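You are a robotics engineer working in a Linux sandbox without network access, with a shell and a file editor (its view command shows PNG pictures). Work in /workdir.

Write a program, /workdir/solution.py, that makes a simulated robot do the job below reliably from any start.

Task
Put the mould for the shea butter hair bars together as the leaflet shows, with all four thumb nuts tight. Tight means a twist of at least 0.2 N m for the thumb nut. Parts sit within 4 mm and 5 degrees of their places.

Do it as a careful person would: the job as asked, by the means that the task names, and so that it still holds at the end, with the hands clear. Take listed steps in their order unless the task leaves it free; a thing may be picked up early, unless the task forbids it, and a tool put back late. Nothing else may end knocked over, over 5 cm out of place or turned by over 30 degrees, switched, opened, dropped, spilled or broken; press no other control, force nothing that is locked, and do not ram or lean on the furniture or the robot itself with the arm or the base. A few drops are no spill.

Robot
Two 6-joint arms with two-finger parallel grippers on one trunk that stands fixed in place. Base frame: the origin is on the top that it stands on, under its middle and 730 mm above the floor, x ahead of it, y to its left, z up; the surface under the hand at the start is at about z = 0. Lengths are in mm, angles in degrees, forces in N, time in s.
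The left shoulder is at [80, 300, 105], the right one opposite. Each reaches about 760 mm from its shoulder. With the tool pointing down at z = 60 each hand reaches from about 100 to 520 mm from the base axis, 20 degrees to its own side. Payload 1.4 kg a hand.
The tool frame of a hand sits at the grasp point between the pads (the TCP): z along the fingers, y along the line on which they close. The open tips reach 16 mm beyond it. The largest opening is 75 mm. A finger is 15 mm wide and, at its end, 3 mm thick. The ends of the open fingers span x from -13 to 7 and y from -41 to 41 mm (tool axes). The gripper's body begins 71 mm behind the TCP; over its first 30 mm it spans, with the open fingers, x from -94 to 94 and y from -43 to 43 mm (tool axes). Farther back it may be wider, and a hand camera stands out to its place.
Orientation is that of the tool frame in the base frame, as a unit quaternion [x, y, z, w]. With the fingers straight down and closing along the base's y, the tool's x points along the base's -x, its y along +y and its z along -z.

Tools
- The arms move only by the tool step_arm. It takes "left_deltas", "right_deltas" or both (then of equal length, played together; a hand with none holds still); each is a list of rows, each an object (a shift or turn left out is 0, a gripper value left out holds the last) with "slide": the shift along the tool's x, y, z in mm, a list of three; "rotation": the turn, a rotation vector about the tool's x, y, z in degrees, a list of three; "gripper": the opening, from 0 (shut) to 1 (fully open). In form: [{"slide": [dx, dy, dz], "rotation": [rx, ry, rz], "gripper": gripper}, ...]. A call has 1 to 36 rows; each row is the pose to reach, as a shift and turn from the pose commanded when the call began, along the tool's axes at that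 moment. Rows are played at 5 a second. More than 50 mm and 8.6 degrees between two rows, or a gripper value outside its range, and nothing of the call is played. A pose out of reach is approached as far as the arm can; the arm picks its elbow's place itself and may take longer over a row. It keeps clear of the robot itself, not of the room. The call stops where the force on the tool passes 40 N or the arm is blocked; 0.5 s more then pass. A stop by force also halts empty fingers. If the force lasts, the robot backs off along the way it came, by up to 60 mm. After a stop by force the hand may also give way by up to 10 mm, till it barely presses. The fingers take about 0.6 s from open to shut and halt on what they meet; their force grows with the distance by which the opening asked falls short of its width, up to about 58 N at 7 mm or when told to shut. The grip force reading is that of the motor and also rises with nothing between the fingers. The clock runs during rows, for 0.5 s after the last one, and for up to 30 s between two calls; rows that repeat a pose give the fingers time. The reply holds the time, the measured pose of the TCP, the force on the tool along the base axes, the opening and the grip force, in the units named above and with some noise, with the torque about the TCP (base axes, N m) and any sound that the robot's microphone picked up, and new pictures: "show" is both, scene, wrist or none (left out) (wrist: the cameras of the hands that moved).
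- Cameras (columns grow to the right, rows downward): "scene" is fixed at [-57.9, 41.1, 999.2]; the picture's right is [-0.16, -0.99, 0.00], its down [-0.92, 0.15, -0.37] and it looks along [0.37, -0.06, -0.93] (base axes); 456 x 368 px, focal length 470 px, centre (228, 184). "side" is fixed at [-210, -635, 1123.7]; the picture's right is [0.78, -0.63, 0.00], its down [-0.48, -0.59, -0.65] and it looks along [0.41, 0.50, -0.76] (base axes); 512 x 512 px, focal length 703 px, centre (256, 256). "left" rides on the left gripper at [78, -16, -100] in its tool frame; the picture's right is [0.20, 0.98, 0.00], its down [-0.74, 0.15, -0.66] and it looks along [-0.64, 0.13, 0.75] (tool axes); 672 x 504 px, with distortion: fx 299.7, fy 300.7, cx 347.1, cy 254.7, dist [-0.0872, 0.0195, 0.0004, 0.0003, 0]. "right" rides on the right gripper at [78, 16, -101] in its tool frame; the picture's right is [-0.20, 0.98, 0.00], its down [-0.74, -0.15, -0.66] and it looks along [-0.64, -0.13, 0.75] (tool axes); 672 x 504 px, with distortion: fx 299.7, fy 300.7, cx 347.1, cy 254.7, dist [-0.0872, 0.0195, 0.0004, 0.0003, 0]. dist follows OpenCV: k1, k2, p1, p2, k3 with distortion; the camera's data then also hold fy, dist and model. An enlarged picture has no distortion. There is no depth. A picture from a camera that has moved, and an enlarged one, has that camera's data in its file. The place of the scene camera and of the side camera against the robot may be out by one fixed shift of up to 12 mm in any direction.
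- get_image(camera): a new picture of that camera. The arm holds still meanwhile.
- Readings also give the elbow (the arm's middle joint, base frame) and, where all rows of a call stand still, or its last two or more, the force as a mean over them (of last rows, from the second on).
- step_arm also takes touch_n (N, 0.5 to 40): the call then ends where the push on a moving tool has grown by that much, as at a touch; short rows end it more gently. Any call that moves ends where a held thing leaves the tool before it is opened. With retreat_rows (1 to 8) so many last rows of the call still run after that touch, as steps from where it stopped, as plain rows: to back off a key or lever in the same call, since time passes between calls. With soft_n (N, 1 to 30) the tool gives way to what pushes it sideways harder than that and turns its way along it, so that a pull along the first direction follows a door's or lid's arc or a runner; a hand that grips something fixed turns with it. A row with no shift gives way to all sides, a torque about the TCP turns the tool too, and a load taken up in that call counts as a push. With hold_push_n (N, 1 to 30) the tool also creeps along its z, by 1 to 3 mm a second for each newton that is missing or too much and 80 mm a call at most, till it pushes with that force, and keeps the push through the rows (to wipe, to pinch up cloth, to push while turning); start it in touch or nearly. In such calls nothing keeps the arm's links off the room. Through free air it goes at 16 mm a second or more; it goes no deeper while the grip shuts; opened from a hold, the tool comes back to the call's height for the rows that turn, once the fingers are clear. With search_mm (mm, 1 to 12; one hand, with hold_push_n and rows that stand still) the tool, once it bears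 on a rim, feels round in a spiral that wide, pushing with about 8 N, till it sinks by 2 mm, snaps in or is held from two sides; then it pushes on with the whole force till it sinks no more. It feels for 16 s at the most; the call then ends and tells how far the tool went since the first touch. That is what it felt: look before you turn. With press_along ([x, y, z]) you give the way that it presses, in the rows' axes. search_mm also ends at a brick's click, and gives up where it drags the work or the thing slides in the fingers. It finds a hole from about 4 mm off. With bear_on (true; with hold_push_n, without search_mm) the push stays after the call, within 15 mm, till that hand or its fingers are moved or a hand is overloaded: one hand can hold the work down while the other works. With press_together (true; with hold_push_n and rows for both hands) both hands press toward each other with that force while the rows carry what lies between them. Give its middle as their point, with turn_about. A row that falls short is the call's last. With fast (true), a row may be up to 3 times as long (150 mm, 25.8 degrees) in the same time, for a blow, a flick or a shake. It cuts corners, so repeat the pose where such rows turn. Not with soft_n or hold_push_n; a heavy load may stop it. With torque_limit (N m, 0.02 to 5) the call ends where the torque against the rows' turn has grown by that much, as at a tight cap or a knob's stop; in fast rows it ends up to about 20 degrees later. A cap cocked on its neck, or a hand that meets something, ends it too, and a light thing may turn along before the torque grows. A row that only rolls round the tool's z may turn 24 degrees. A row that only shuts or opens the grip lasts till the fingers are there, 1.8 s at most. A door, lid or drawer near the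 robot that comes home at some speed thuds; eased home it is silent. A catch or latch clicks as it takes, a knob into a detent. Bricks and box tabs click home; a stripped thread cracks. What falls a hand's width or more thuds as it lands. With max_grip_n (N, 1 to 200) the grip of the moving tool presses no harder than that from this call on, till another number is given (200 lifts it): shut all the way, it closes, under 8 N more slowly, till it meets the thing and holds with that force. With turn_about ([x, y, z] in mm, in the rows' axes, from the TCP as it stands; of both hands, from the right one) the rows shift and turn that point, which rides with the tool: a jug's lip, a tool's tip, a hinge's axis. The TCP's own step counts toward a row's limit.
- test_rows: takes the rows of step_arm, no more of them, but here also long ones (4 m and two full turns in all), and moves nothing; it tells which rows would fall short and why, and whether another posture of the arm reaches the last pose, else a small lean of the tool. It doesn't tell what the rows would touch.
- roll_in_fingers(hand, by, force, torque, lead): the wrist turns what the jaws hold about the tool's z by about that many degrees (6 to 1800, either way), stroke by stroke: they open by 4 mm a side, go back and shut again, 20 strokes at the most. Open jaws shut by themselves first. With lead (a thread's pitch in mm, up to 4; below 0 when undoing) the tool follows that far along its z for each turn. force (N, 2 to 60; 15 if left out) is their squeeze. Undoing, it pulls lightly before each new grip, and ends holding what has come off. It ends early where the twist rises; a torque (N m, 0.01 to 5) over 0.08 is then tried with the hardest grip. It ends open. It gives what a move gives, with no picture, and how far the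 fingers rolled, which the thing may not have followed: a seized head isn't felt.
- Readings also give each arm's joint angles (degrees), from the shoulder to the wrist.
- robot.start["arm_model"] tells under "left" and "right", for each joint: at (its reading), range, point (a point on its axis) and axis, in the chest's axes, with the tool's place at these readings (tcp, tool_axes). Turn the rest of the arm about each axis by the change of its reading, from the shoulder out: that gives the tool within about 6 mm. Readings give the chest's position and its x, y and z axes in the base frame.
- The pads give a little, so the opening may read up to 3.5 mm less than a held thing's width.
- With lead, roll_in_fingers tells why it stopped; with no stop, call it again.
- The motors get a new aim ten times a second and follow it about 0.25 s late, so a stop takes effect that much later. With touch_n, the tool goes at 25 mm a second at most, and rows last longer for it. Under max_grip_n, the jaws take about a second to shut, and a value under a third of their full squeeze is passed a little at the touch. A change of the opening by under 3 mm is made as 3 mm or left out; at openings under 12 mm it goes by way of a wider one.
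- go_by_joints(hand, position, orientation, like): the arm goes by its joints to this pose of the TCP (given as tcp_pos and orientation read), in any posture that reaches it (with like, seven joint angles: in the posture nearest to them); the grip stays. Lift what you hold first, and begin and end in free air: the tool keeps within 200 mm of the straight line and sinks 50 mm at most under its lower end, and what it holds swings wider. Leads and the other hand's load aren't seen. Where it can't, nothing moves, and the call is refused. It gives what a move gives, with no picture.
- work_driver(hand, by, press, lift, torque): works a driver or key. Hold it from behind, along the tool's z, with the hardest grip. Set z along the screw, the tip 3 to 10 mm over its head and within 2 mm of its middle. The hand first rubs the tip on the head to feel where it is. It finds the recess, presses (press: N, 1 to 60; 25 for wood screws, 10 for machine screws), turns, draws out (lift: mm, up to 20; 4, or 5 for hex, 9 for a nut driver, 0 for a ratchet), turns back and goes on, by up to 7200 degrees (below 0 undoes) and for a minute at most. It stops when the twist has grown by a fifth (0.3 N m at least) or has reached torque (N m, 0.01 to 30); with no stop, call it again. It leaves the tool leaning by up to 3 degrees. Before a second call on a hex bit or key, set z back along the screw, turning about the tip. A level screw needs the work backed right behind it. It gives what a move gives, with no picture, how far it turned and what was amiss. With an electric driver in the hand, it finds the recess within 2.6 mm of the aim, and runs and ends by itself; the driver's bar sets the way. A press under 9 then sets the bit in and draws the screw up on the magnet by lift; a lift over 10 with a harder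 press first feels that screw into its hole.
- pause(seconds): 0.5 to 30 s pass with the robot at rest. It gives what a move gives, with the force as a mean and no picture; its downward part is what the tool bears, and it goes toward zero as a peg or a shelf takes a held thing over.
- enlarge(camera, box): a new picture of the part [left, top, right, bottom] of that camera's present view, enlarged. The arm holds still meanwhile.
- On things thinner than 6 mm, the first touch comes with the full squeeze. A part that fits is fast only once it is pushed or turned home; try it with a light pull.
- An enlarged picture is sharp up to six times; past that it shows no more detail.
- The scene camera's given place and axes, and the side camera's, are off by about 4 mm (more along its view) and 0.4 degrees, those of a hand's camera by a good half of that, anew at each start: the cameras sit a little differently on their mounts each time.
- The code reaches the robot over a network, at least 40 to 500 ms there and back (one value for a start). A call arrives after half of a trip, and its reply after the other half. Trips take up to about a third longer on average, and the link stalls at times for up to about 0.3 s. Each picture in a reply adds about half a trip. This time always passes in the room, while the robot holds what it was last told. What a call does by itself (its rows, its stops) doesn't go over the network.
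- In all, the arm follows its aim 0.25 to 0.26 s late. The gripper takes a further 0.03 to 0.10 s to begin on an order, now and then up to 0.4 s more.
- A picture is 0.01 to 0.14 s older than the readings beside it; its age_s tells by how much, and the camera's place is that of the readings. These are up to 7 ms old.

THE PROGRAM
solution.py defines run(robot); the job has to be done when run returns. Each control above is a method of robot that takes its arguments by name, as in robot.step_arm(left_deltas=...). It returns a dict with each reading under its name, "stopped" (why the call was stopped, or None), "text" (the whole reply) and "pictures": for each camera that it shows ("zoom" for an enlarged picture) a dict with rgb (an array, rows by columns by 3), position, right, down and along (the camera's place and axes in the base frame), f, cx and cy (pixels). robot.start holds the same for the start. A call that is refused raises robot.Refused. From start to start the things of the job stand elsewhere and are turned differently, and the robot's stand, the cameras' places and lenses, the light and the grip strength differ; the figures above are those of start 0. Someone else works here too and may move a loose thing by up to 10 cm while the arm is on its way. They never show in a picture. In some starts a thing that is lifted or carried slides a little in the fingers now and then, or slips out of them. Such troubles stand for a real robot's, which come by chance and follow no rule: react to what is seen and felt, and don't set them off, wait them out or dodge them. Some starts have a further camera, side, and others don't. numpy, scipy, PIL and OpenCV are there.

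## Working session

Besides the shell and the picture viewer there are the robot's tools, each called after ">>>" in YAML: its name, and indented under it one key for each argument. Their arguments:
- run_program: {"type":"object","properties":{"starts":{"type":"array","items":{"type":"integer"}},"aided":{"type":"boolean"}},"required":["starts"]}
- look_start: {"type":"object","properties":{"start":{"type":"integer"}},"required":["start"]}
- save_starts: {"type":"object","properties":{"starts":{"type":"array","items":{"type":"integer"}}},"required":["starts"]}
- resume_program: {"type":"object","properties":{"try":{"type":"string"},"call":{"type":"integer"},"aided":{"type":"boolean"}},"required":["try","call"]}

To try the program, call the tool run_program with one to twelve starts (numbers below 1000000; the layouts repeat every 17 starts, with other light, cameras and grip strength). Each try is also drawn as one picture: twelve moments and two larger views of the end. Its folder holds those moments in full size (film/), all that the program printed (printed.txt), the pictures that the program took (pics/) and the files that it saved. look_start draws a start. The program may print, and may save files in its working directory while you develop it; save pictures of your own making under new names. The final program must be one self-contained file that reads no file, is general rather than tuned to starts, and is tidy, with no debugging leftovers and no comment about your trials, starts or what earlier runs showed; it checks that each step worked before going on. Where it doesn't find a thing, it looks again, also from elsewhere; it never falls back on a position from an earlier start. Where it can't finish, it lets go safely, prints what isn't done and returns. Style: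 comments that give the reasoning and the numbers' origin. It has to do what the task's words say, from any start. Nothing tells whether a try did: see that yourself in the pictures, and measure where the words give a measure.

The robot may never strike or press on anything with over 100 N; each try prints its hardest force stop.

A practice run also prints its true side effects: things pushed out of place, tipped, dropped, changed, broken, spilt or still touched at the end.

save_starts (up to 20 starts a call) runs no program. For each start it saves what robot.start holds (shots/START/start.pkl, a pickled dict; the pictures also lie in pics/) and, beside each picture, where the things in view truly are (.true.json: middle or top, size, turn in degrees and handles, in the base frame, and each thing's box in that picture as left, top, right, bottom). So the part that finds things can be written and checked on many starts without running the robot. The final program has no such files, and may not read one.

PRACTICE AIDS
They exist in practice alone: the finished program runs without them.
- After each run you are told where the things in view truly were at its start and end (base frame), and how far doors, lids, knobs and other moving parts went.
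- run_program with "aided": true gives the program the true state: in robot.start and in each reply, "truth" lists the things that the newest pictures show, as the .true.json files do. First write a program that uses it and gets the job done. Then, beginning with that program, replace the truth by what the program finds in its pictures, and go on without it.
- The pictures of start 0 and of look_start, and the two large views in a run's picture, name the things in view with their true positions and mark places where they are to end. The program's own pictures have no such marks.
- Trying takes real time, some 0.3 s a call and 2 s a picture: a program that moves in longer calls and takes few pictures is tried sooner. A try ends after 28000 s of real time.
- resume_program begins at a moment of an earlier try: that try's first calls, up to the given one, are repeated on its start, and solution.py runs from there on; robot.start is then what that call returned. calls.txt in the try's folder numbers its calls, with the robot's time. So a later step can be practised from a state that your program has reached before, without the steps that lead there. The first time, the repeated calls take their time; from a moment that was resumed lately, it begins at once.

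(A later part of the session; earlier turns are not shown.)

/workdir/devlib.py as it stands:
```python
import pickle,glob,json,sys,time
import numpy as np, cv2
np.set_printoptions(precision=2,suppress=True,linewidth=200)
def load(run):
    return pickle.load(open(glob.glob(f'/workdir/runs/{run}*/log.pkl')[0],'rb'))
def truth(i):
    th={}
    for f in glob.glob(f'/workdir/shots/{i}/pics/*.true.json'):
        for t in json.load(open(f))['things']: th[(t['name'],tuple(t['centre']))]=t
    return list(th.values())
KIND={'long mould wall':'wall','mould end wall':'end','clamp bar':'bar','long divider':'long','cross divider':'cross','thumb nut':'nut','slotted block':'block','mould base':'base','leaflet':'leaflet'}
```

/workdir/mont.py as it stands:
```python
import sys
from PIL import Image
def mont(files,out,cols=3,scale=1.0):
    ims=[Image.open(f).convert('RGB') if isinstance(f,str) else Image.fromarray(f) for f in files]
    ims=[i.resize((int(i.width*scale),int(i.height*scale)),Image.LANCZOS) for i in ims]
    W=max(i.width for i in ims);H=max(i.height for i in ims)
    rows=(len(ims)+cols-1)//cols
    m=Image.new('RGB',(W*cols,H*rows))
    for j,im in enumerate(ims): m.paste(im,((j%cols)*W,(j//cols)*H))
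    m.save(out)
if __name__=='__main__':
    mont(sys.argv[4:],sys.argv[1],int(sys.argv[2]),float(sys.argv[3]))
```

```bash
cd /workdir; cat src/g_plan.py; cat src/e_arm.py
```

```text
# ----------------------------------------------------------------------------------------------
# Planning: how a hand can take a part, and by which way it goes.
# ----------------------------------------------------------------------------------------------
CARRY_HEIGHT = 108.0    # 20 mm above a nut that stands on its stud
CARRY_MARGIN = 18.0     # the arm cuts corners by about that much
# Where the fingertips go on a part: along it, and above its underside. On a cross divider they stay on the tab,
# above the long divider, or beside the tab, in the cell between that divider and the wall.
FINGER_PLACES = {"wall": [(x, 25) for x in (0, 20, -20, 45, -45)], "end": [(x, 29) for x in (0, 16, -16)],
                 "long": [(x, 28) for x in (20, -20)], "cross": [(0, 47), (24, 32), (-24, 32)],
                 "bar": [(x, 3) for x in (0, 18, -18, 36, -36)], "nut": [(0, 3)]}
# A part that lies on its side is taken across its height, clear of its grooves, slots and tab; a nut across its disc.
LYING_PLACES = {"wall": [(x, 5) for x in (20, -20, 62, -62)], "end": [(x, 1.5) for x in (26, -26)],
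                "long": [(x, 1.5) for x in (20, -20, 62, -62)], "cross": [(x, 1.5) for x in (33, -33)],
                "bar": [(x, 10) for x in (18, -18, 36, -36)], "nut": [(0, 3)]}
LOW_LEANS = -40, 30    # how far a hand can lean, to its camera's side and to the other, with its fingertips at the table
PAD_X = -2.0    # the middle of a finger's width, 7 mm up from its tip


def from_top(grasp):
    """Whether a hand with this grasp can stand a part up: whether it has to be let go no more than 35 degrees askew."""
    middle = math.radians(np.mean(LOW_LEANS))
    return grasp[2, :3] @ (math.sin(middle), 0, -math.cos(middle)) > math.cos(math.radians(np.ptp(LOW_LEANS) / 2 + 35))


class Grasps:
    """The tool's poses in the frame of a part that has rolled by so much about its length: from above and across
    it, either way round, upright or leaning along it."""

    def __init__(self, kind, roll):
        shape, rest, rows = SHAPES[kind], at_rest(kind, roll), []
        bulk = np.vstack([FINGER_BALLS[:2], BODY_BALLS, CAMERA_BALL])
        lying, high = roll % 180 != 0, np.abs(rest[2, :3]) @ shape.size
        self.upright, self.flat = roll == 0, high < 10    # the fingertips have to touch down beside a flat part
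        self.up, self.width = rest[2, :3], NUT[0] if kind == "nut" else 2 * np.abs(rest[1, :3]) @ shape.room[0][1]
        # The grasps on a nut whose hub is up lie square to those from its top, so that two hands have room on it.
        yaws = (0, 180) if kind != "nut" else (90, 270) if lying else np.arange(0, 360, 20) + roll / 2
        leans = range(-20, 21, 10) if self.flat else range(-50, 41, 10)
        for yaw, lean, (along, height) in itertools.product(yaws, leans, (LYING_PLACES if lying else FINGER_PLACES)[kind]):
            G = flat_pose(0, 0, 0, yaw) @ pose(turn=(0, 180 - lean, 0))
            *tips, pad = apply(G, [(x, 0, FINGER_TIP) for x in (*FINGER[0, 1:3], PAD_X)])
            G = inverse(rest) @ shifted(G, (along - pad[0], -pad[1], height - min(tip[2] for tip in tips)))
            outside = np.maximum(np.abs(apply(G, BODY_BALLS[:, :3]) - shape.middle) - shape.size / 2, 0)
            if min((np.linalg.norm(outside, axis=1) - BODY_BALLS[:, 3]).min(), (apply(rest @ G, bulk[:, :3])[:, 2] - bulk[:, 3]).min()) < 8:
                continue    # the gripper's body would meet the part or the table
            if kind == "nut" and roll == 180 and apply(G, (PAD_X, 0, FINGER_TIP))[2] < HUB + 4:
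                continue    # the pads would have less than 4 mm of the disc
            # A positive lean brings the hand's camera down, from where it judges distances less well.
            cost = (lean / (8 if self.flat else 18 if lean > 0 else 30)) ** 2 + (7 * along / shape.size[0]) ** 2
            rows.append((G, cost, high - height + 8, kind != "nut" or not lean))
        # rise: up to where the tips are 8 mm over the part. final: a nut has to be held straight to be turned.
        self.poses, self.costs, self.rises, self.final = [np.array(column) for column in zip(*rows)]


ALL_GRASPS = {kind: [Grasps(kind, roll) for roll in (0, 90, 180, 270)] for kind in FINGER_PLACES}
GRASPS = {kind: by_roll[0] for kind, by_roll in ALL_GRASPS.items()}


def grasps_for(part):
    """The grasps on that side of a part which is up; on its top as long as it leans by less than 53 degrees."""
    return max(ALL_GRASPS[part.kind], key=lambda grasps: part.pose()[2, :3] @ grasps.up + 0.2 * grasps.upright)


STAND_OFF = 110.0    # at a hand-over, the hands come and go straight for so far
SPARE = 16.0         # and open by so much more than the part is wide
HAND_GAP = 3.0       # the least room between them; on a nut there is no more than 5


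def room_for_two(held, opening, grasps):
    """For each grasp on a part that has this pose in the other hand, how near the hands come to each other
    while the one comes and shuts and the other opens and goes."""
    def swept(width):
        hands = [np.vstack([hand_balls(wide), CAMERA_BALL]) for wide in (width, width + SPARE)]
        return np.vstack([hands[0]] + [hands[1] - (0, 0, back, 0) for back in (0, 20, 50)]).astype(np.float32)

    givers, takers = swept(opening), swept(grasps.width)
    return np.array([(cdist(apply(held @ G, takers[:, :3]), givers[:, :3]) - takers[:, 3:] - givers[:, 3]).min()
                     for G in grasps.poses])


def cheapest(costs, most):
    """The indices of the least of these costs that are finite."""
    return np.transpose(np.unravel_index(np.argsort(costs, None), costs.shape))[:min(most, np.isfinite(costs).sum())]


def hull_points(shape):
    """Points at most 20 mm apart on and in the boxes that a thing takes up."""
    return np.vstack([middle + np.array(list(itertools.product(*[np.linspace(-h, h, 2 + int(h / 10)) for h in half])))
                      for middle, half in shape.room])


class Room:
    """All that one arm has to keep clear of, as boxes. For planning, the other arm is taken to be at its post."""

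    def __init__(self, arm, without=(), loaded=True, planning=False):
        self.arm, world = arm, arm.world
        boxes = [(pose((0, 0, 500)), (28, 28, 500))]    # the camera's pole
        for other in world.arms:
            boxes.append((pose((*other.kinematics.base, 0)), (36, 100, 8)))    # the plate that it stands on
            if other is not arm and other not in without:
                q = other.post if planning else other.q
                links = other.balls(q, 0)[0][-LINK_BALLS::2]
                boxes += [(pose(centre), (48, 48, 48)) for centre in [(*other.kinematics.base, 60), *links]]
                boxes.append((other.tool_at(q) @ pose((0, 0, -70)), (105, 90, 95)))    # its hand
        boxes += [(thing.pose() @ pose(middle), half) for thing in world.present()
                  if thing not in without and thing is not arm.held for middle, half in thing.shape.room]
        backs = inverse(np.array([T for T, _ in boxes])).astype(np.float32)
        self.turns, self.shifts = backs[:, :3, :3].reshape(-1, 3).T, backs[:, :3, 3].ravel()
        self.halves = np.array([half for _, half in boxes], np.float32).ravel()
        self.load = np.zeros((0, 4))
        if arm.held and loaded:
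            points = apply(arm.held.local, hull_points(arm.held.shape))
            self.load = np.c_[points, np.zeros(len(points))]

    def distances(self, points):
        """From each point to the nearest box."""
        squares = []
        for some in np.array_split(points.reshape(-1, 3).astype(np.float32), points.size // 3000 + 1):
            outside = np.maximum(np.abs(some @ self.turns + self.shifts) - self.halves, 0) ** 2
            squares.append((outside[:, 0::3] + outside[:, 1::3] + outside[:, 2::3]).min(1))
        return np.sqrt(np.concatenate(squares)).reshape(points.shape[:-1])

    def clearance(self, q, opening):
        """For each posture, three gaps: from the arm with its load to the boxes, from the hand with its load to
        the arm's own foot, shoulder and upper arm, and down to the table."""
        centres, radii = self.arm.balls(q, opening, self.load)
        hand, points = centres[..., :-LINK_BALLS, None, :], self.arm.chain(q)[1]
        foot, shoulder, elbow = points[..., 0, :], points[..., 1, :], points[..., 2, :]
        own = np.stack([foot - 30 * UP, foot] + [shoulder + share * (elbow - shoulder) for share in (0, 0.15, 0.3)], -2)
        # The radii are those within which the robot refuses to move its hand, as test_rows tells them.
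        own = np.linalg.norm(hand - own[..., None, :, :], axis=-1) - (52, 52, 53, 34, 30)
        return ((self.distances(centres) - radii).min(-1), (own.min(-1) - radii[:-LINK_BALLS]).min(-1),
                (centres[..., 2] - radii).min(-1))

    def strain(self, q, opening):
        """What each posture costs: nothing well inside the joints' ranges and far from all things, infinity at them."""
        leeway = self.arm.leeway(q)
        costs, fit = np.full(leeway.shape, np.inf), leeway > 2
        if fit.any():
            things, own, height = self.clearance(q[fit], opening)
            sums = 6 * ramp(leeway[fit], 9, 2) ** 2 + 6 * ramp(things, 10, 0) ** 2 + 12 * ramp(own, 20, -25) ** 2
            costs[fit] = np.where((things > 0.5) & (own > -25) & (height > 0.5), sums, np.inf)
        return costs

    def costs(self, width, tools, rise):
        """What each of these tool poses on a part so wide costs, if the hand has to stay straight for rise mm above it."""
        postures = self.arm.posture(np.array([tools, shifted(tools, np.multiply.outer(rise, UP))]))
        postures[:, self.arm.leeway(postures).min(0) <= 2] = np.nan
        reach = np.linalg.norm(tools[..., :2, 3] - self.arm.kinematics.base, axis=-1)    # friction shows more far out
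        return self.strain(postures, width + 6).max(0) + (reach / 400) ** 4

    def column(self, T, opening):
        """Postures above a tool pose, 15 mm apart, up to the height for carrying. They go straight up as far as may
        be: higher up the wrist cannot keep the tool upright, and beside the shoulder the hand has to move outward."""
        arm, postures = self.arm, []
        leans, outs = np.array(list(itertools.product((0, 2, 4, 7, 11), (0, 6, 14, 24, -6, -14)))).T
        while len(postures) < 16:
            outward = unit((T[:3, 3] - (*arm.kinematics.base, 0)) * (1, 1, 0))
            options = np.array([pose(T[:3, 3] + 15 * UP + out * outward, lean * cross(outward, UP)) @ shifted(T, -T[:3, 3])
                                for lean, out in zip(leans, outs)])
            q = arm.posture(options)
            things, own, height = np.nan_to_num(self.clearance(q, opening))
            costs = (np.maximum(4 - arm.leeway(q), 0) ** 2 + np.maximum(12 - own, 0) / 4 + 2 * np.maximum(3 - things, 0)
                     + leans / 8 + np.abs(outs) / 8 * (1 if postures else 4))
            best = np.argmin(costs)
            if arm.leeway(q[best]) < 0:
                break
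            T = options[best]
            postures.append(q[best])
            if height[best] > CARRY_HEIGHT:
                break
        if not postures:
            raise Trouble(f"the {arm.name} arm has no room to rise there")
        return postures

    def way(self, goal, opening):
        """Postures that lead from where the arm is to the goal: straight by the joints, or else with the base's turn
        made first or last, or with the hand drawn in. If none of these is free, the best one is bent until it is."""
        arm, ends = self.arm, np.array([self.arm.q, goal])
        wanted = np.minimum(CARRY_MARGIN, np.min(self.clearance(ends, opening), 1) - 1)

        def lack(vias):
            path = np.array([ends[0], *vias, goal])
            samples = np.vstack([np.linspace(a, b, 2 + int(np.abs(b - a).max() / 2)) for a, b in zip(path, path[1:])])
            return (wanted - np.min(self.clearance(samples, opening), 1)).max()

        ways = [[], [np.r_[goal[0], arm.q[1:]]], [np.r_[arm.q[0], goal[1:]]]]
        for place in ((240, 190), (300, 250), (220, 270)):
            first, last = [np.r_[arm.drawn_in(q[0] * arm.kinematics.signs[0], *place)[:5], q[5]] for q in ends]
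            ways += [[(first + last) / 2], [first], [last], [first, last]]
        best, least = None, np.inf
        for attempt in range(len(ways) + 200):
            if attempt < len(ways):
                vias = ways[attempt]
            else:
                vias = np.array([best[0], best[-1]]) if len(best) else np.linspace(*ends, 4)[1:3]
                vias = arm.within_range(vias + arm.world.random.normal(size=(2, 6)) * arm.world.random.uniform(2, 14))
            lacking = lack(vias)
            if lacking < least:
                best, least = vias, lacking
            if least <= 0:
                break
        if least > 12:
            raise Trouble(f"the {arm.name} arm has no free way")
        return [*best, goal]

    def opening_for(self, width, T):
        """An opening that leaves the fingers as much room toward the part as toward its neighbours, 3 to 9 mm a side."""
        narrow = width + 6
        fingers = hand_balls(narrow)[:2 * len(FINGER_BALLS)]
        gap_then = (self.distances(apply(T, fingers[:, :3])) - fingers[:, 3]).min()
        return max(14.0, narrow + float(np.clip(gap_then - 3, 0, 12)))


# ----------------------------------------------------------------------------------------------
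# One arm: where it truly is, the room that it takes, and how to move it in spite of its friction.
# ----------------------------------------------------------------------------------------------
FULLY_OPEN = 75.0
FINGER_TIP = 16.0
# A finger's cross-section, measured on pictures: tool z, least x, greatest x, thickness.
FINGER = np.array([(16, -6.6, 7.3, 2.8), (-12, -28, 7.8, 7.2), (-26, -45, 8, 13), (-41, -66, 8.4, 19),
                   (-48, -96, 8.5, 22), (-70, -96, 10, 25)])


def finger_balls():
    """Balls (x, y, z, radius) that fill the finger at +y when the hand is shut, the corners of its heel first."""
    balls = [(-90, y, -54, 9) for y in (6, 19)]
    for z in (14.3, 10, 5, -1, -8, -17, -28, -42, -57):
        low, high, thick = [np.interp(-z, -FINGER[:, 0], FINGER[:, i]) for i in (1, 2, 3)]
        balls += [(x, thick / 2, z, thick / 2) for x in np.linspace(low + thick / 2, high - thick / 2, 4 + (z < -50))]
    return np.array(balls)


def finger_solids(side):
    """A finger for the hand's own camera, a little larger all round, so that its outline is not taken for a part's."""
    levels = [[(x, side * y, z + 1.5 * (z > 0)) for x in (low - 1.5, high + 1.5) for y in (-1, thick + 1.5)]
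              for z, low, high, thick in FINGER]
    return stacked([hull_planes(sum(levels[first:last], [])) for first, last in ((0, 2), (1, 4), (4, 6))])


FINGER_BALLS, FINGER_SOLIDS = finger_balls(), {side: finger_solids(side) for side in (-1, 1)}
# The gripper's body from 71 mm behind the TCP, its camera's bracket, and the motor on the roll axis at x = -44.
< truncated lines 244-278 >
...ubt = TRAIL.copy(), np.tile(np.diag([0.3, 0.3, 0.3, 0.3]) ** 2, (6, 1, 1))
        self.aim, self.aim_known = self.kinematics.zero, False
        self.held, self.least = None, 0.0    # the part in the fingers, and the least opening that it leaves them
        self.note(robot.start)
        self.tool = Frame(world, self, np.eye(4), UNEXPLAINED)
        picture = robot.start["pictures"][name]
        self.camera = Frame(world, self.tool, inverse(self.read_pose) @ camera_pose(picture), [1.5, 1.5, 3, 0.16, 0.16, 0.16])
        self.first_view = View(picture, self.camera)
        outline = Thing(world, name)    # the open fingers in the first picture tell how the camera sits on its mount
        outline.put(self.tool, np.eye(4), np.zeros(6))
        measure(world, self.first_view, [outline])
        TRACE("say", f"mount {self.camera.local[:3, 3]} match {outline.match:.2f}")  # DBG
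        self.post = self.aside()    # where it waits while the other arm works
        world.arms.append(self)

    # Where it is
    def note(self, reply):
        """Takes in the readings. The TCP's is finer (0.1 mm) than the joints' (0.04 degrees), so both are used."""
        self.reply, self.opening = reply, reply[self.name + "_width"]
        position = np.array(reply[self.name + "_tcp_pos"])
        turn = Rotation.from_quat(reply[self.name + "_orientation"]).as_rotvec(degrees=True)
        self.read_pose = pose(position, turn)
        q = np.array(reply[self.name + "_joint angles"])[Kinematics.REAL]
        J = jacobian(self.kinematics.chain(q), position)[:3]
        miss = position - self.kinematics.forward(q)[:3, 3]
        self.reading = q + J.T @ np.linalg.solve(J @ J.T + (0.1 / 0.04) ** 2 * np.eye(3), miss)
        lead = np.clip(self.aim - self.reading, -5, 5)
        self.terms = np.array([np.ones(6), self.levers(q), lead, np.tanh(lead / 0.25)])
        self.correct(self.errors, np.zeros(self.errors.size))

    def levers(self, q):
        """The lever arm of the hand's weight about each joint, in units of 300 mm."""
        T, points, axes = self.kinematics.chain(q)
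        weight = T[..., :3, :3] @ (-30, 0, -100) + T[..., :3, 3]
        return -cross(axes, weight[..., None, :] - points)[..., 2] / 300

    def state(self):
        return self.errors

    def correct(self, errors, by):
        self.errors = errors + by.reshape(errors.shape)
        self.q = self.reading + (self.errors[:4] * self.terms).sum(0)
        self.stand = self.foot @ pose(self.errors[4, :3], self.errors[4, 3:]) @ shifted(np.eye(4), -self.foot[:3, 3])
        self.links = self.chain(self.q)

    def chain(self, q):
        T, points, axes = self.kinematics.chain(q)
        return self.stand @ T, apply(self.stand, points), axes @ self.stand[:3, :3].T

    def pose(self):
        return self.links[0]

    def motion(self):
        G = np.zeros((6, len(self.world.doubt)))
        J = jacobian(self.links, np.zeros(3)) * np.c_[[1, 1, 1] + [math.radians(1)] * 3]
        G[:, self.slots] = np.hstack([J * term for term in self.terms] + [own_motion(self.foot)])
        return G

    def posture(self, T):
        """The true joint angles for a tool pose, or for a stack of them."""
        return self.kinematics.solve(inverse(self.stand) @ T @ inverse(self.tool.local))

    def tool_at(self, q):
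        return self.chain(q)[0] @ self.tool.local

    def as_read(self, q):
        return q - self.errors[0] - self.errors[1] * self.levers(q)

    def leeway(self, q):
        """Degrees to the nearest end of a joint's range; -99 out of reach. A nearly straight elbow counts as one."""
        q = self.as_read(q)
        low = np.maximum(self.kinematics.low, [-180, -180, 28, -180, 0, -180])
        return np.nan_to_num(np.minimum(q - low, self.kinematics.high - q).min(-1), nan=-99)

    def balls(self, q, opening, extra=np.zeros((0, 4))):
        """Centres and radii of balls that fill the hand, further balls in the tool's frame, and the arm's links."""
        T, points, _ = self.chain(q)
        hand = np.vstack([hand_balls(opening), (*self.camera.local[:3, 3] - 7 * UP, CAMERA_RADIUS), extra])
        shares = np.array([0.25, 0.5, 0.75, 1])[:, None]
        links = [points[..., i:i + 1, :] * (1 - shares) + points[..., i + 1:i + 2, :] * shares for i in (1, 2, 3)]
        centres = np.concatenate([apply(T @ self.tool.local, hand[:, :3])] + links + [points[..., 5:, :]], -2)
        return centres, np.r_[hand[:, 3], np.full(LINK_BALLS, 48.0)]

    def hides(self, camera, points):
        eye = camera.pose()[:3, 3]
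        rays = (points - eye) / np.linalg.norm(points - eye, axis=1)[:, None]
        if camera is not self.camera:
            centres, radii = self.balls(self.q, self.opening)
            along = rays @ (centres - eye).T
            return ((along > 0) & (along < np.linalg.norm(points - eye, axis=1)[:, None] + radii)
                    & (((centres - eye) ** 2).sum(1) - along ** 2 < (radii + 4) ** 2)).any(1)
        back = inverse(self.tool.pose())
        eye, far = apply(back, eye), apply(back, eye + 400 * rays)
        out = blocked(eye, far, BODY_SOLID)
        for side, solids in FINGER_SOLIDS.items():
            jaw = np.array([0, side * self.opening / 2, 0])
            out |= blocked(eye - jaw, far - jaw, solids)
        return out

    def view(self, points=None):
        """A picture from the hand's camera; of these points (base frame), an enlarged one."""
        if points is None:
            return View(self.robot.get_image(camera=self.name)["pictures"][self.name], self.camera)
        whole = self.first_view
        pixels, size = whole.project(apply(inverse(self.camera.pose()), points)), np.array([whole.width, whole.height])
        half = np.clip(np.ptp(pixels, axis=0) / 2 + 8, size / 10, size / 2)    # no more than five times
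        middle = np.clip((pixels.min(0) + pixels.max(0)) / 2, half, size - half)
        box = np.r_[middle - half, middle + half].round().astype(int).tolist()
        return View(self.robot.enlarge(camera=self.name, box=box)["pictures"]["zoom"], self.camera)

    # How it moves
    def moved(self, reply, way):
        """Takes in a reply after a way of so many mm. What the model leaves unexplained fades and is drawn anew."""
        for arm in self.world.arms:    # an arm at rest creeps by millimetres
            arm.note(reply)
        kept, slots = math.exp(-way / 150), self.tool.slots
        self.tool.local = blend(np.eye(4), self.tool.local, kept)
        self.world.doubt[slots, :] *= kept
        self.world.doubt[:, slots] *= kept
        self.tool.loosen(UNEXPLAINED * math.sqrt(1.12 - kept ** 2))
        TRACE("move", self)  # DBG

    def regain(self):
        """Rows count from the commanded pose, which no reading tells. go_by_joints sets it to a known one."""
        if not self.aim_known:
            aim = self.within_range(self.reading)
            T = self.kinematics.forward(aim)
            with contextlib.suppress(self.robot.Refused):    # then the reading has to do for the aim until next time
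                reply = self.robot.go_by_joints(hand=self.name, position=T[:3, 3].tolist(),
                                                orientation=Rotation.from_matrix(T[:3, :3]).as_quat().tolist())
                self.aim, self.aim_known = aim, True
                self.moved(reply, 5)

    def within_range(self, aims):
        """The robot cuts an aim off about a degree before the end of a joint's range."""
        return np.clip(aims, self.kinematics.low + 1.4, self.kinematics.high - 1.4)

    def deltas(self, aims, opening):
        """The rows that lead from the first of these aims through the others."""
        poses = self.kinematics.forward(aims)
        steps = inverse(poses[0]) @ poses[1:]
        grip = {} if opening is None else {"gripper": min(1.0, opening / FULLY_OPEN)}
        return {self.name + "_deltas": [{"slide": step[:3, 3].tolist(), "rotation": turn.tolist(), **grip}
                                        for step, turn in zip(steps, turn_of(steps))]}

    def allowed(self, postures, opening):
        """Whether the robot would go through these postures; it keeps a wide berth of its own body."""
        self.regain()
        high = self.drawn_in(postures[0][0] * self.kinematics.signs[0], 300, 250)
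        aims = np.vstack([np.linspace(self.aim, high, 8), np.linspace(high, self.as_read(postures[0]), 6)[1:-1],
                          self.as_read(np.array(postures))])
        try:
            text = self.robot.test_rows(**self.deltas(self.within_range(aims), opening))["text"]
        except self.robot.Refused:
            return True
        return "short" not in text or "other arm" in text    # the true way there keeps clear of the other arm

    def play(self, aims, opening=None, **options):
        """Sends the motors through these aims, a row each, with rows put between where a step would be refused."""
        rows, stride = [self.aim], 3 if options.get("fast") else 1
        for aim in self.within_range(np.array(aims)):
            distance, angle = gap(self.kinematics.forward(rows[-1]), self.kinematics.forward(aim))
            rows += list(np.linspace(rows[-1], aim, 2 + int(max(distance / 47, angle / 8.1) / stride))[1:])
        for first in range(1, len(rows), 36):
            part = np.array(rows[first - 1:first + 36])
            try:
                reply = self.robot.step_arm(**self.deltas(part, opening), **options)
            except self.robot.Refused as refusal:
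                raise Trouble(f"a move of the {self.name} arm was refused: {refusal}") from refusal
            distance, angle = gap(*self.kinematics.forward(part[[0, -1]]))
            self.aim = part[-1]
            if reply["stopped"] or "short" in reply["text"]:
                self.interrupted(reply, distance + 2 * angle)
                raise Stopped(f"the {self.name} arm stopped: {reply['stopped'] or 'it fell short'}")
            self.moved(reply, distance + 2 * angle)

    def interrupted(self, reply, way):
        """After a call that ended by itself, the aim is about where the arm is."""
        self.aim, self.aim_known = np.array(reply[self.name + "_joint angles"])[Kinematics.REAL], False
        self.moved(reply, way)

    def trail_terms(self, q, senses):
        levers = self.levers(q)
        return np.stack([senses, senses * np.abs(levers), np.ones_like(levers), levers], -1)

    def aims_for(self, q, senses):
        """The aims at which the joints, moving in these senses (0: at rest), come to be at q."""
        return self.as_read(q) + (self.trail_terms(q, senses) * self.trail).sum(-1)

    def follow(self, path, opening=None, free=True, **options):
        """Goes through these postures, a row each. Every moving joint is aimed ahead by its friction band; at the
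        end the aims go back to the middle of the bands, where friction holds the joints still."""
        path = np.vstack([self.q, path])
        steps = np.diff(path, axis=0)
        senses = np.sign(steps) * (np.abs(steps) > 0.02 * np.abs(steps).max(1)[:, None]) * (np.abs(steps).sum(0) > 0.12)
        aims = self.aims_for(path[1:], senses)
        self.play([self.aims_for(path[0], 0.8 * senses[0]), *aims, aims[-1], self.aims_for(path[-1], np.zeros(6))],
                  opening, **options)
        last_run = (steps * np.cumprod((senses == senses[-1])[::-1], axis=0)[::-1]).sum(0)
        TRACE("follow", self, path[-1], senses[-1], last_run)  # DBG
        if free:
            self.learn(path[-1], senses[-1], (np.abs(last_run) > 0.8) & (senses[-1] != 0))

    def learn(self, goal, senses, moved):
        """Corrects the bands and biases of the joints that moved by how far from their goal they stopped."""
        terms, misses, aims = self.trail_terms(goal, senses), goal - self.q, self.aims_for(goal, senses)
        for j in np.flatnonzero(moved & (np.abs(misses) < 1.5) & (self.within_range(aims) == aims)):
            doubt = self.trail_doubt[j] + 0.05 ** 2 * np.eye(4)
            gain = doubt @ terms[j] / (terms[j] @ doubt @ terms[j] + 0.15 ** 2)    # a stop scatters by 0.15 degrees
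            self.trail[j] += gain * misses[j]
            self.trail_doubt[j] = doubt - np.outer(gain, terms[j] @ doubt)

    def go(self, postures, step=36.0, opening=None, free=True):
        """Goes by the joints through these postures, step mm (or a sixth as many degrees) a row, and eases to a stop."""
        if np.isnan(postures).any():
            raise Trouble(f"out of the {self.name} arm's reach")
        path = [self.q]
        for i, q in enumerate(postures):
            distance, angle = gap(self.tool_at(path[-1]), self.tool_at(q))
            rows = max(distance, 5 * angle, 6 * np.abs(q - path[-1]).max()) / step
            shares = np.linspace(0, 1, 2 + int(rows))[1:]
            if i == len(postures) - 1:
                shares = np.r_[shares[:-1], 1 - np.array([0.45, 0.15, 0]) * shares[0]]
            path += list(path[-1] + shares[:, None] * (q - path[-1]))
        self.follow(path[1:], opening, free)

    def straight(self, T, step=12.0, opening=None, free=True):
        start = self.tool.pose()
        shares = np.linspace(0, 1, 2 + int(gap(start, T)[0] / step))[1:]
        self.go(self.posture(np.array([blend(start, T, share) for share in shares])), 1.05 * step, opening, free)

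    def nudge(self, by):
        """Turns joints by a fraction of a degree. They would stick and then jump, so they are swung to and fro
        about the goal, less each time; that leaves them within about 0.15 degrees of it."""
        q, senses = self.q + by, np.sign(by)
        swings = np.repeat([1.45, -1.28, 1.14, -1.0, 0.85], 2)
        self.play([self.aims_for(q, swing * senses) for swing in (*swings, 0)])
        TRACE("say", f"nudge {by[3:].round(2).tolist()} left {(q - self.q).round(2).tolist()} trail {self.trail[3:].round(2).tolist()}")  # DBG
        self.learn(q, np.zeros(6), senses != 0)

    def grip(self, opening, force=200, relax=False):
        """Moves the fingers; a force of 200 is no limit. With relax, the arm first stops pushing on what it holds."""
        aim = self.aims_for(self.q, np.zeros(6)) if relax else self.aim
        self.play([aim] * (4 if force == 200 else 6), opening, max_grip_n=force)

    def drawn_in(self, bearing, radius=240.0, height=190.0):
        """A posture with the hand close to the arm's base and high enough to carry any part over all others."""
        turned = flat_pose(*self.kinematics.base, 0, bearing)
        return self.kinematics.solve(turned @ pose((radius, 0, height), (0, 162, 0)))

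    def aside(self, bearing=95.0, *place):
        """Drawn in and turned by so much toward the arm's own side."""
        return self.drawn_in(bearing * np.sign(self.kinematics.base[1]), *place)


def camera_pose(picture):
    return pose(picture["position"], turn_of(np.c_[picture["right"], picture["down"], picture["along"]]))
```

```bash
cd /workdir; python3 mont.py v/m.png 2 1.0 runs/023_start4/film/03_104s.png runs/023_start4/film/04_142s.png runs/023_start4/o0010.jpg runs/023_start4/o0014.jpg; ls shots/4 2>/dev/null; python3 - <<'E'
import json,glob
for f in glob.glob('/workdir/shots/4/**/*.true.json',recursive=True)[:4]:
    d=json.load(open(f))
    L=d if isinstance(d,list) else d.get('things',d)
    for t in L:
        if 'leaflet' in json.dumps(t): print(f[-25:],json.dumps(t)[:300])
E
```

```text
pics
start.pkl
```

View /workdir/v/m.png

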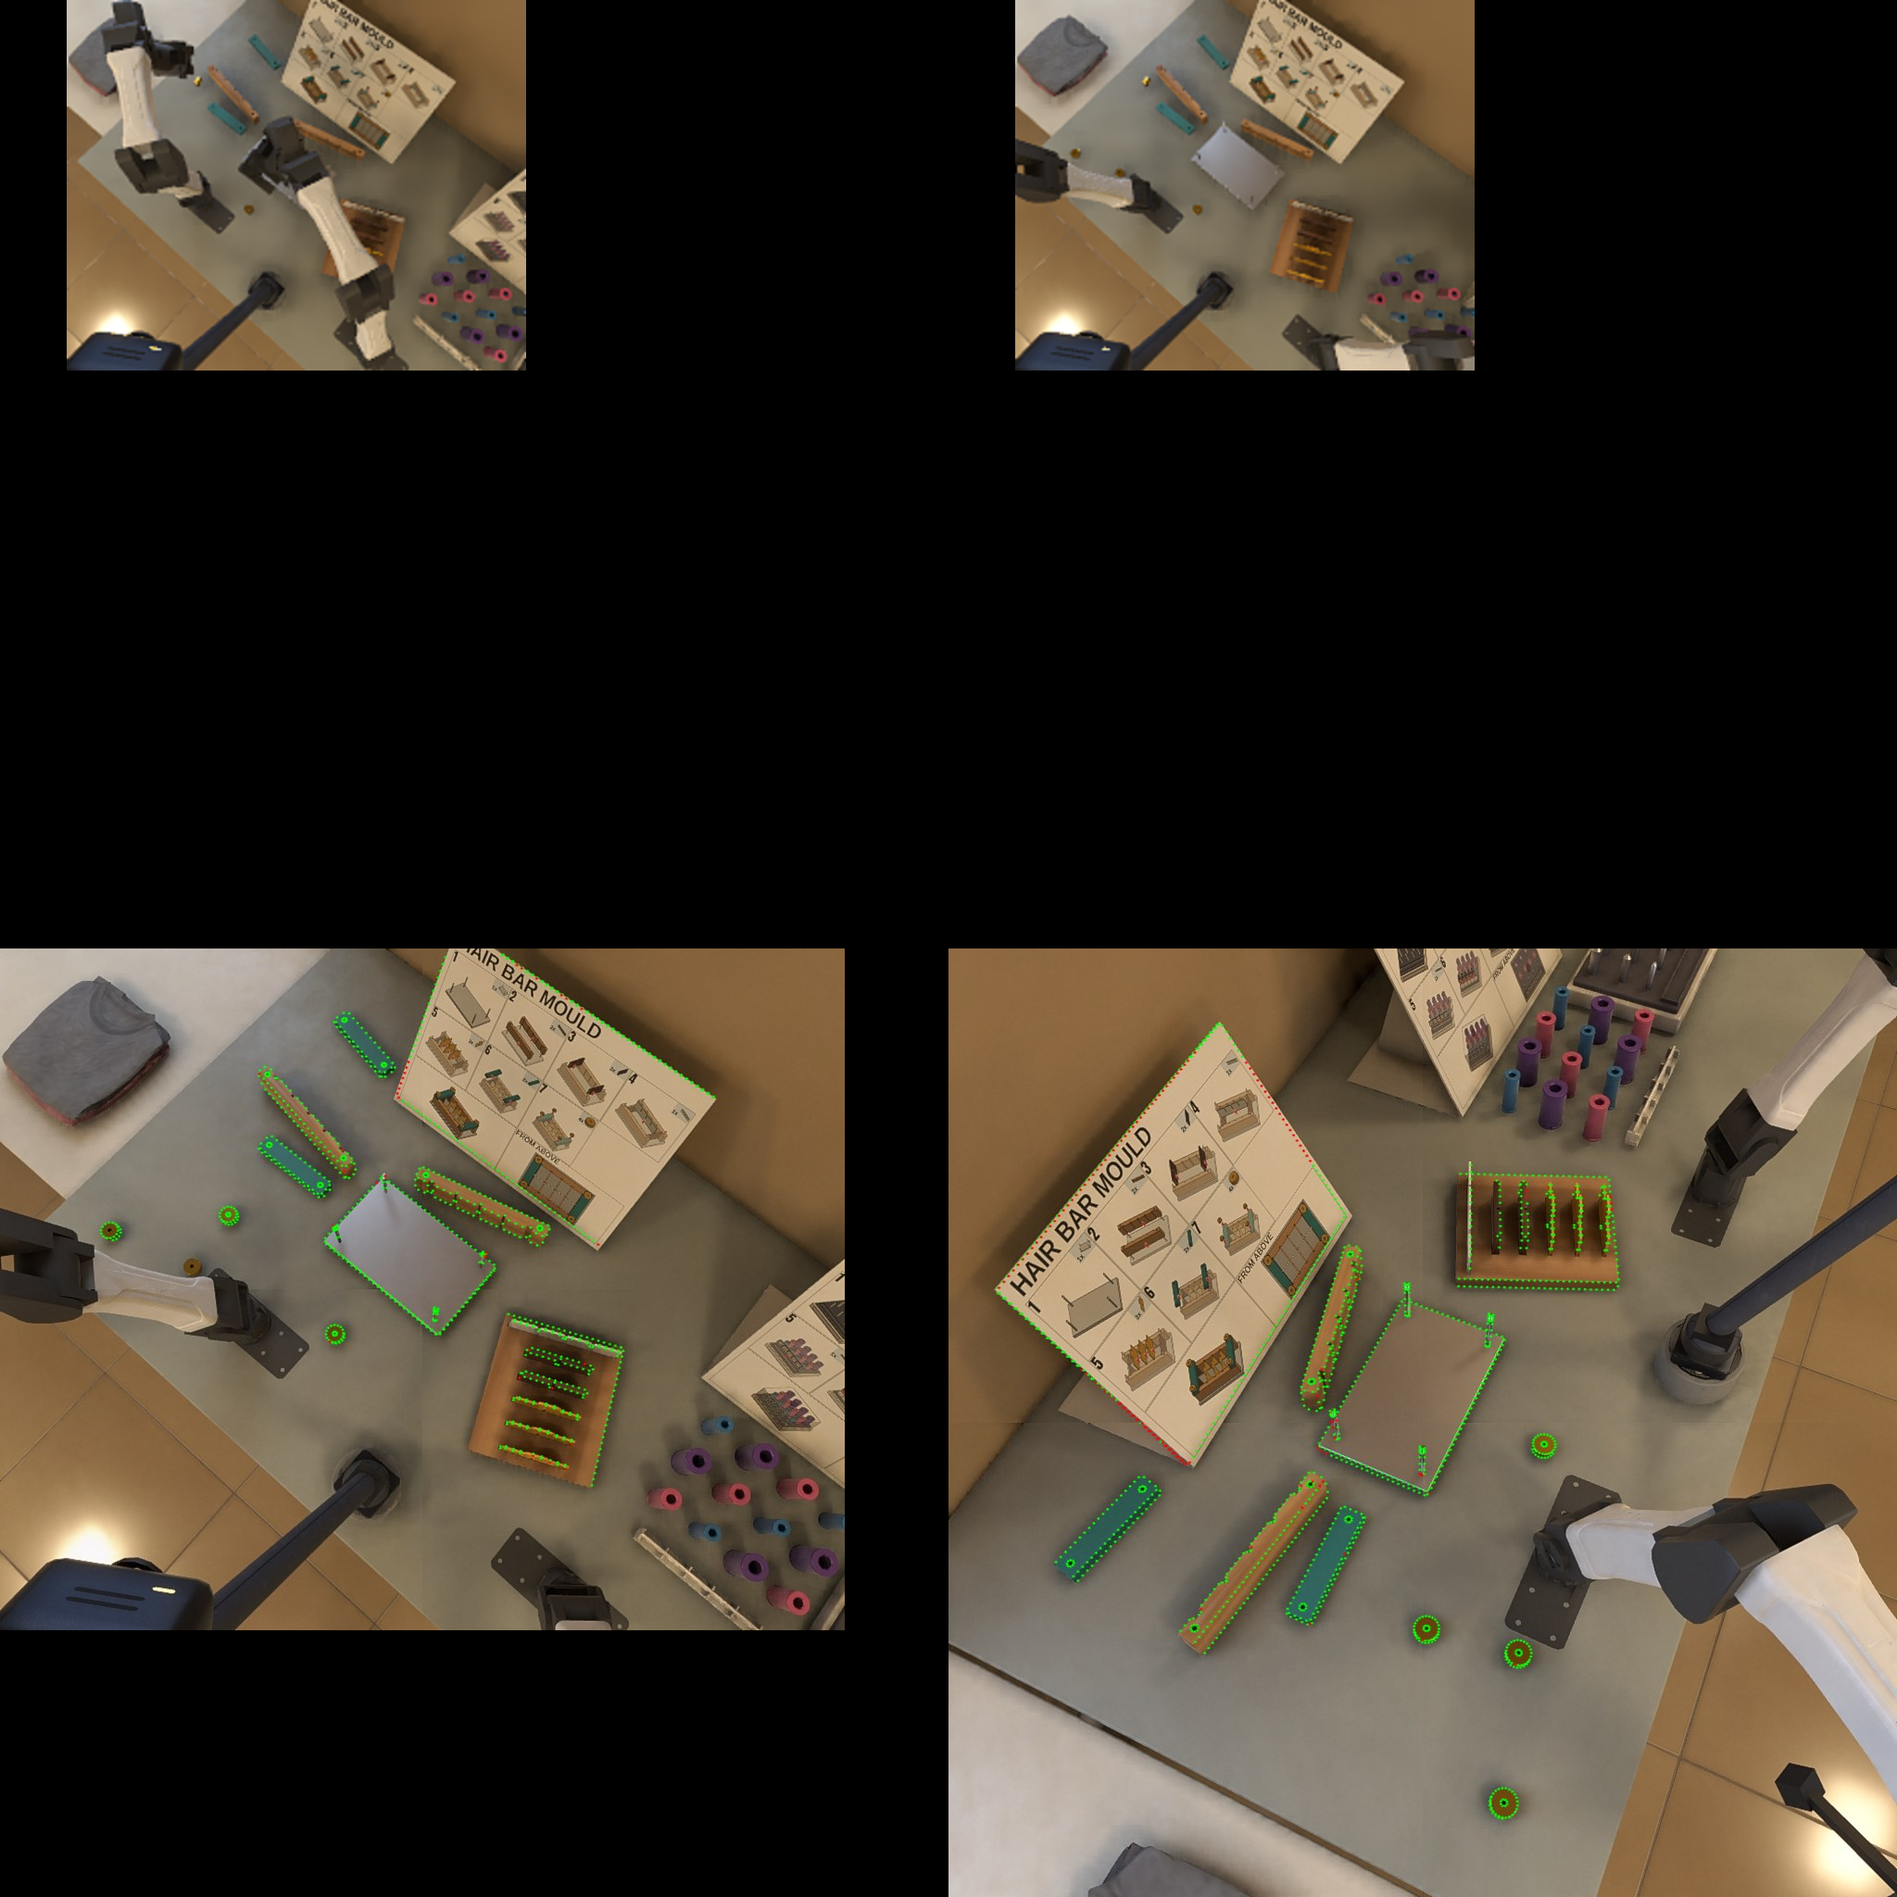

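```bash
cd /workdir; ls shots | tr '\n' ' '; ls shots/4/pics; python3 - <<'E'
import json,glob
d=json.load(open(glob.glob('/workdir/shots/4/pics/*scene*.true.json')[0]))
print(type(d), str(d)[:1500])
E
cat t19.py; cat mklay.py | head -40
```

```text
0 1 10 11 12 13 14 15 16 2 3 4 5 6 7 8 9 000_left.json
000_left.png
000_left.true.json
000_right.json
000_right.png
000_right.true.json
000_scene.json
000_scene.png
000_scene.true.json
000_side.json
000_side.png
000_side.true.json
<class 'dict'> {'time_s': 0.0, 'things': [{'name': 'long mould wall', 'centre': [362.0, 452.0, 23.0], 'size': [222.0, 20.0, 45.0], 'yaw': 81.0, 'tilt': 0, 'foot_top_z': [0.0, 45.0], 'box': [139, 63, 192, 124]}, {'name': 'mould end wall', 'centre': [279.0, -114.0, 28.0], 'size': [96.0, 8.0, 45.0], 'yaw': -67.0, 'tilt': 0, 'foot_top_z': [5.0, 50.0], 'box': [280, 228, 317, 243]}, {'name': 'clamp bar', 'centre': [539.0, 485.0, 7.0], 'size': [134.0, 28.0, 14.0], 'yaw': 79.0, 'tilt': 0, 'foot_top_z': [0.0, 14.0], 'box': [180, 34, 213, 70]}, {'name': 'long mould wall', 'centre': [431.0, 143.0, 23.0], 'size': [222.0, 20.0, 45.0], 'yaw': -76.0, 'tilt': 0, 'foot_top_z': [0.0, 45.0], 'box': [224, 118, 297, 161]}, {'name': 'mould end wall', 'centre': [312.0, -99.0, 28.0], 'size': [96.0, 8.0, 45.0], 'yaw': -67.0, 'tilt': 0, 'foot_top_z': [5.0, 50.0], 'box': [283, 215, 320, 230]}, {'name': 'clamp bar', 'centre': [296.0, 420.0, 7.0], 'size': [134.0, 28.0, 14.0], 'yaw': -89.0, 'tilt': 0, 'foot_top_z': [0.0, 14.0], 'box': [140, 101, 179, 135]}, {'name': 'long divider', 'centre': [345.0, -85.0, 27.0], 'size': [166.0, 3.0, 44.0], 'yaw': -67.0, 'tilt': 0, 'foot_top_z': [5.0, 49.0], 'box': [275, 200, 336, 221]}, {'name': 'cross divider', 'centre': [179.0, -156.0, 35.0], 'size': [96.0, 3.0, 60.0], 'yaw': -67.0, 'tilt':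 0, 'foot_top_z': [5.0, 65.0], 'box': [270, 268, 307, 281]}, {'name': 'cross divider', 'centre': [213.0, -142.0, 35.0], 'size': [96.0, 3.0, 60.0], 'yaw': -67.0, 'tilt': 0, 'foot_top_z': [5.0, 65.0]
import sys
src=open('t17.py').read().replace("out.append('!!!%s: %s'%(kind,e));","out.append('!!!%s: %s'%(kind,e)); DBGWAY(e);")
def DBGWAY(e):
    import traceback
    tb=e.__traceback__
    print([f.name for f in traceback.extract_tb(tb)])
    while tb.tb_next: tb=tb.tb_next
    v=tb.tb_frame.f_locals
    if 'ends' in v:
        R=v['self']; print('ends',v['ends'],'clear',np.array(R.clearance(v['ends'],v['opening'])),'wanted',v['wanted'],R.arm.tool_at(v['ends'])[:,:3,3], 'other',[a.tool.pose()[:3,3] for a in R.arm.world.arms if a is not R.arm])
        for vias in v['ways'][:5]:
            path=np.array([v['ends'][0],*vias,v['ends'][1]]); s=np.vstack([np.linspace(a,b,2+int(np.abs(b-a).max()/2)) for a,b in zip(path,path[1:])]); c=np.array(R.clearance(s,v['opening'])); print(c.min(1),c.argmin(1),len(s))
exec(src)
from devlib import *
exec(open('solution.py').read())
L={}
for i in range(17):
    f=sorted(glob.glob(f'runs/008_start{i}/ck*.pkl'))[:1] if i<9 else sorted(glob.glob(f'runs/015_start{i}/ck*.pkl'))[1:2]
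    lay={'parts':[(KIND[t['name']],flat_pose(*t['centre'][:2],0,t['yaw'])) for t in truth(i) if KIND.get(t['name']) in('wall','bar','nut')]}
    if f:
        j=undump(f[0]); lay.update(base=j.base.local,block=j.block.local,leaflets=[l.local for l in j.leaflets if l.known])
    else:
        lay.update(base=flat_pose(301,280,0,-90),block=flat_pose(211,34.5,0,8),leaflets=[flat_pose(551,397,0,-90)@at_rest('leaflet',(62,0,0))])
    L[i]=lay; print(i,len(lay['parts']),lay['base'][:2,3],round(yaw_of(lay['base'])),lay['block'][:2,3],round(yaw_of(lay['block'])),[(l[:2,3].round().tolist(),round(yaw_of(l))) for l in lay['leaflets']])
pickle.dump(L,open('layouts.pkl','wb'))
```

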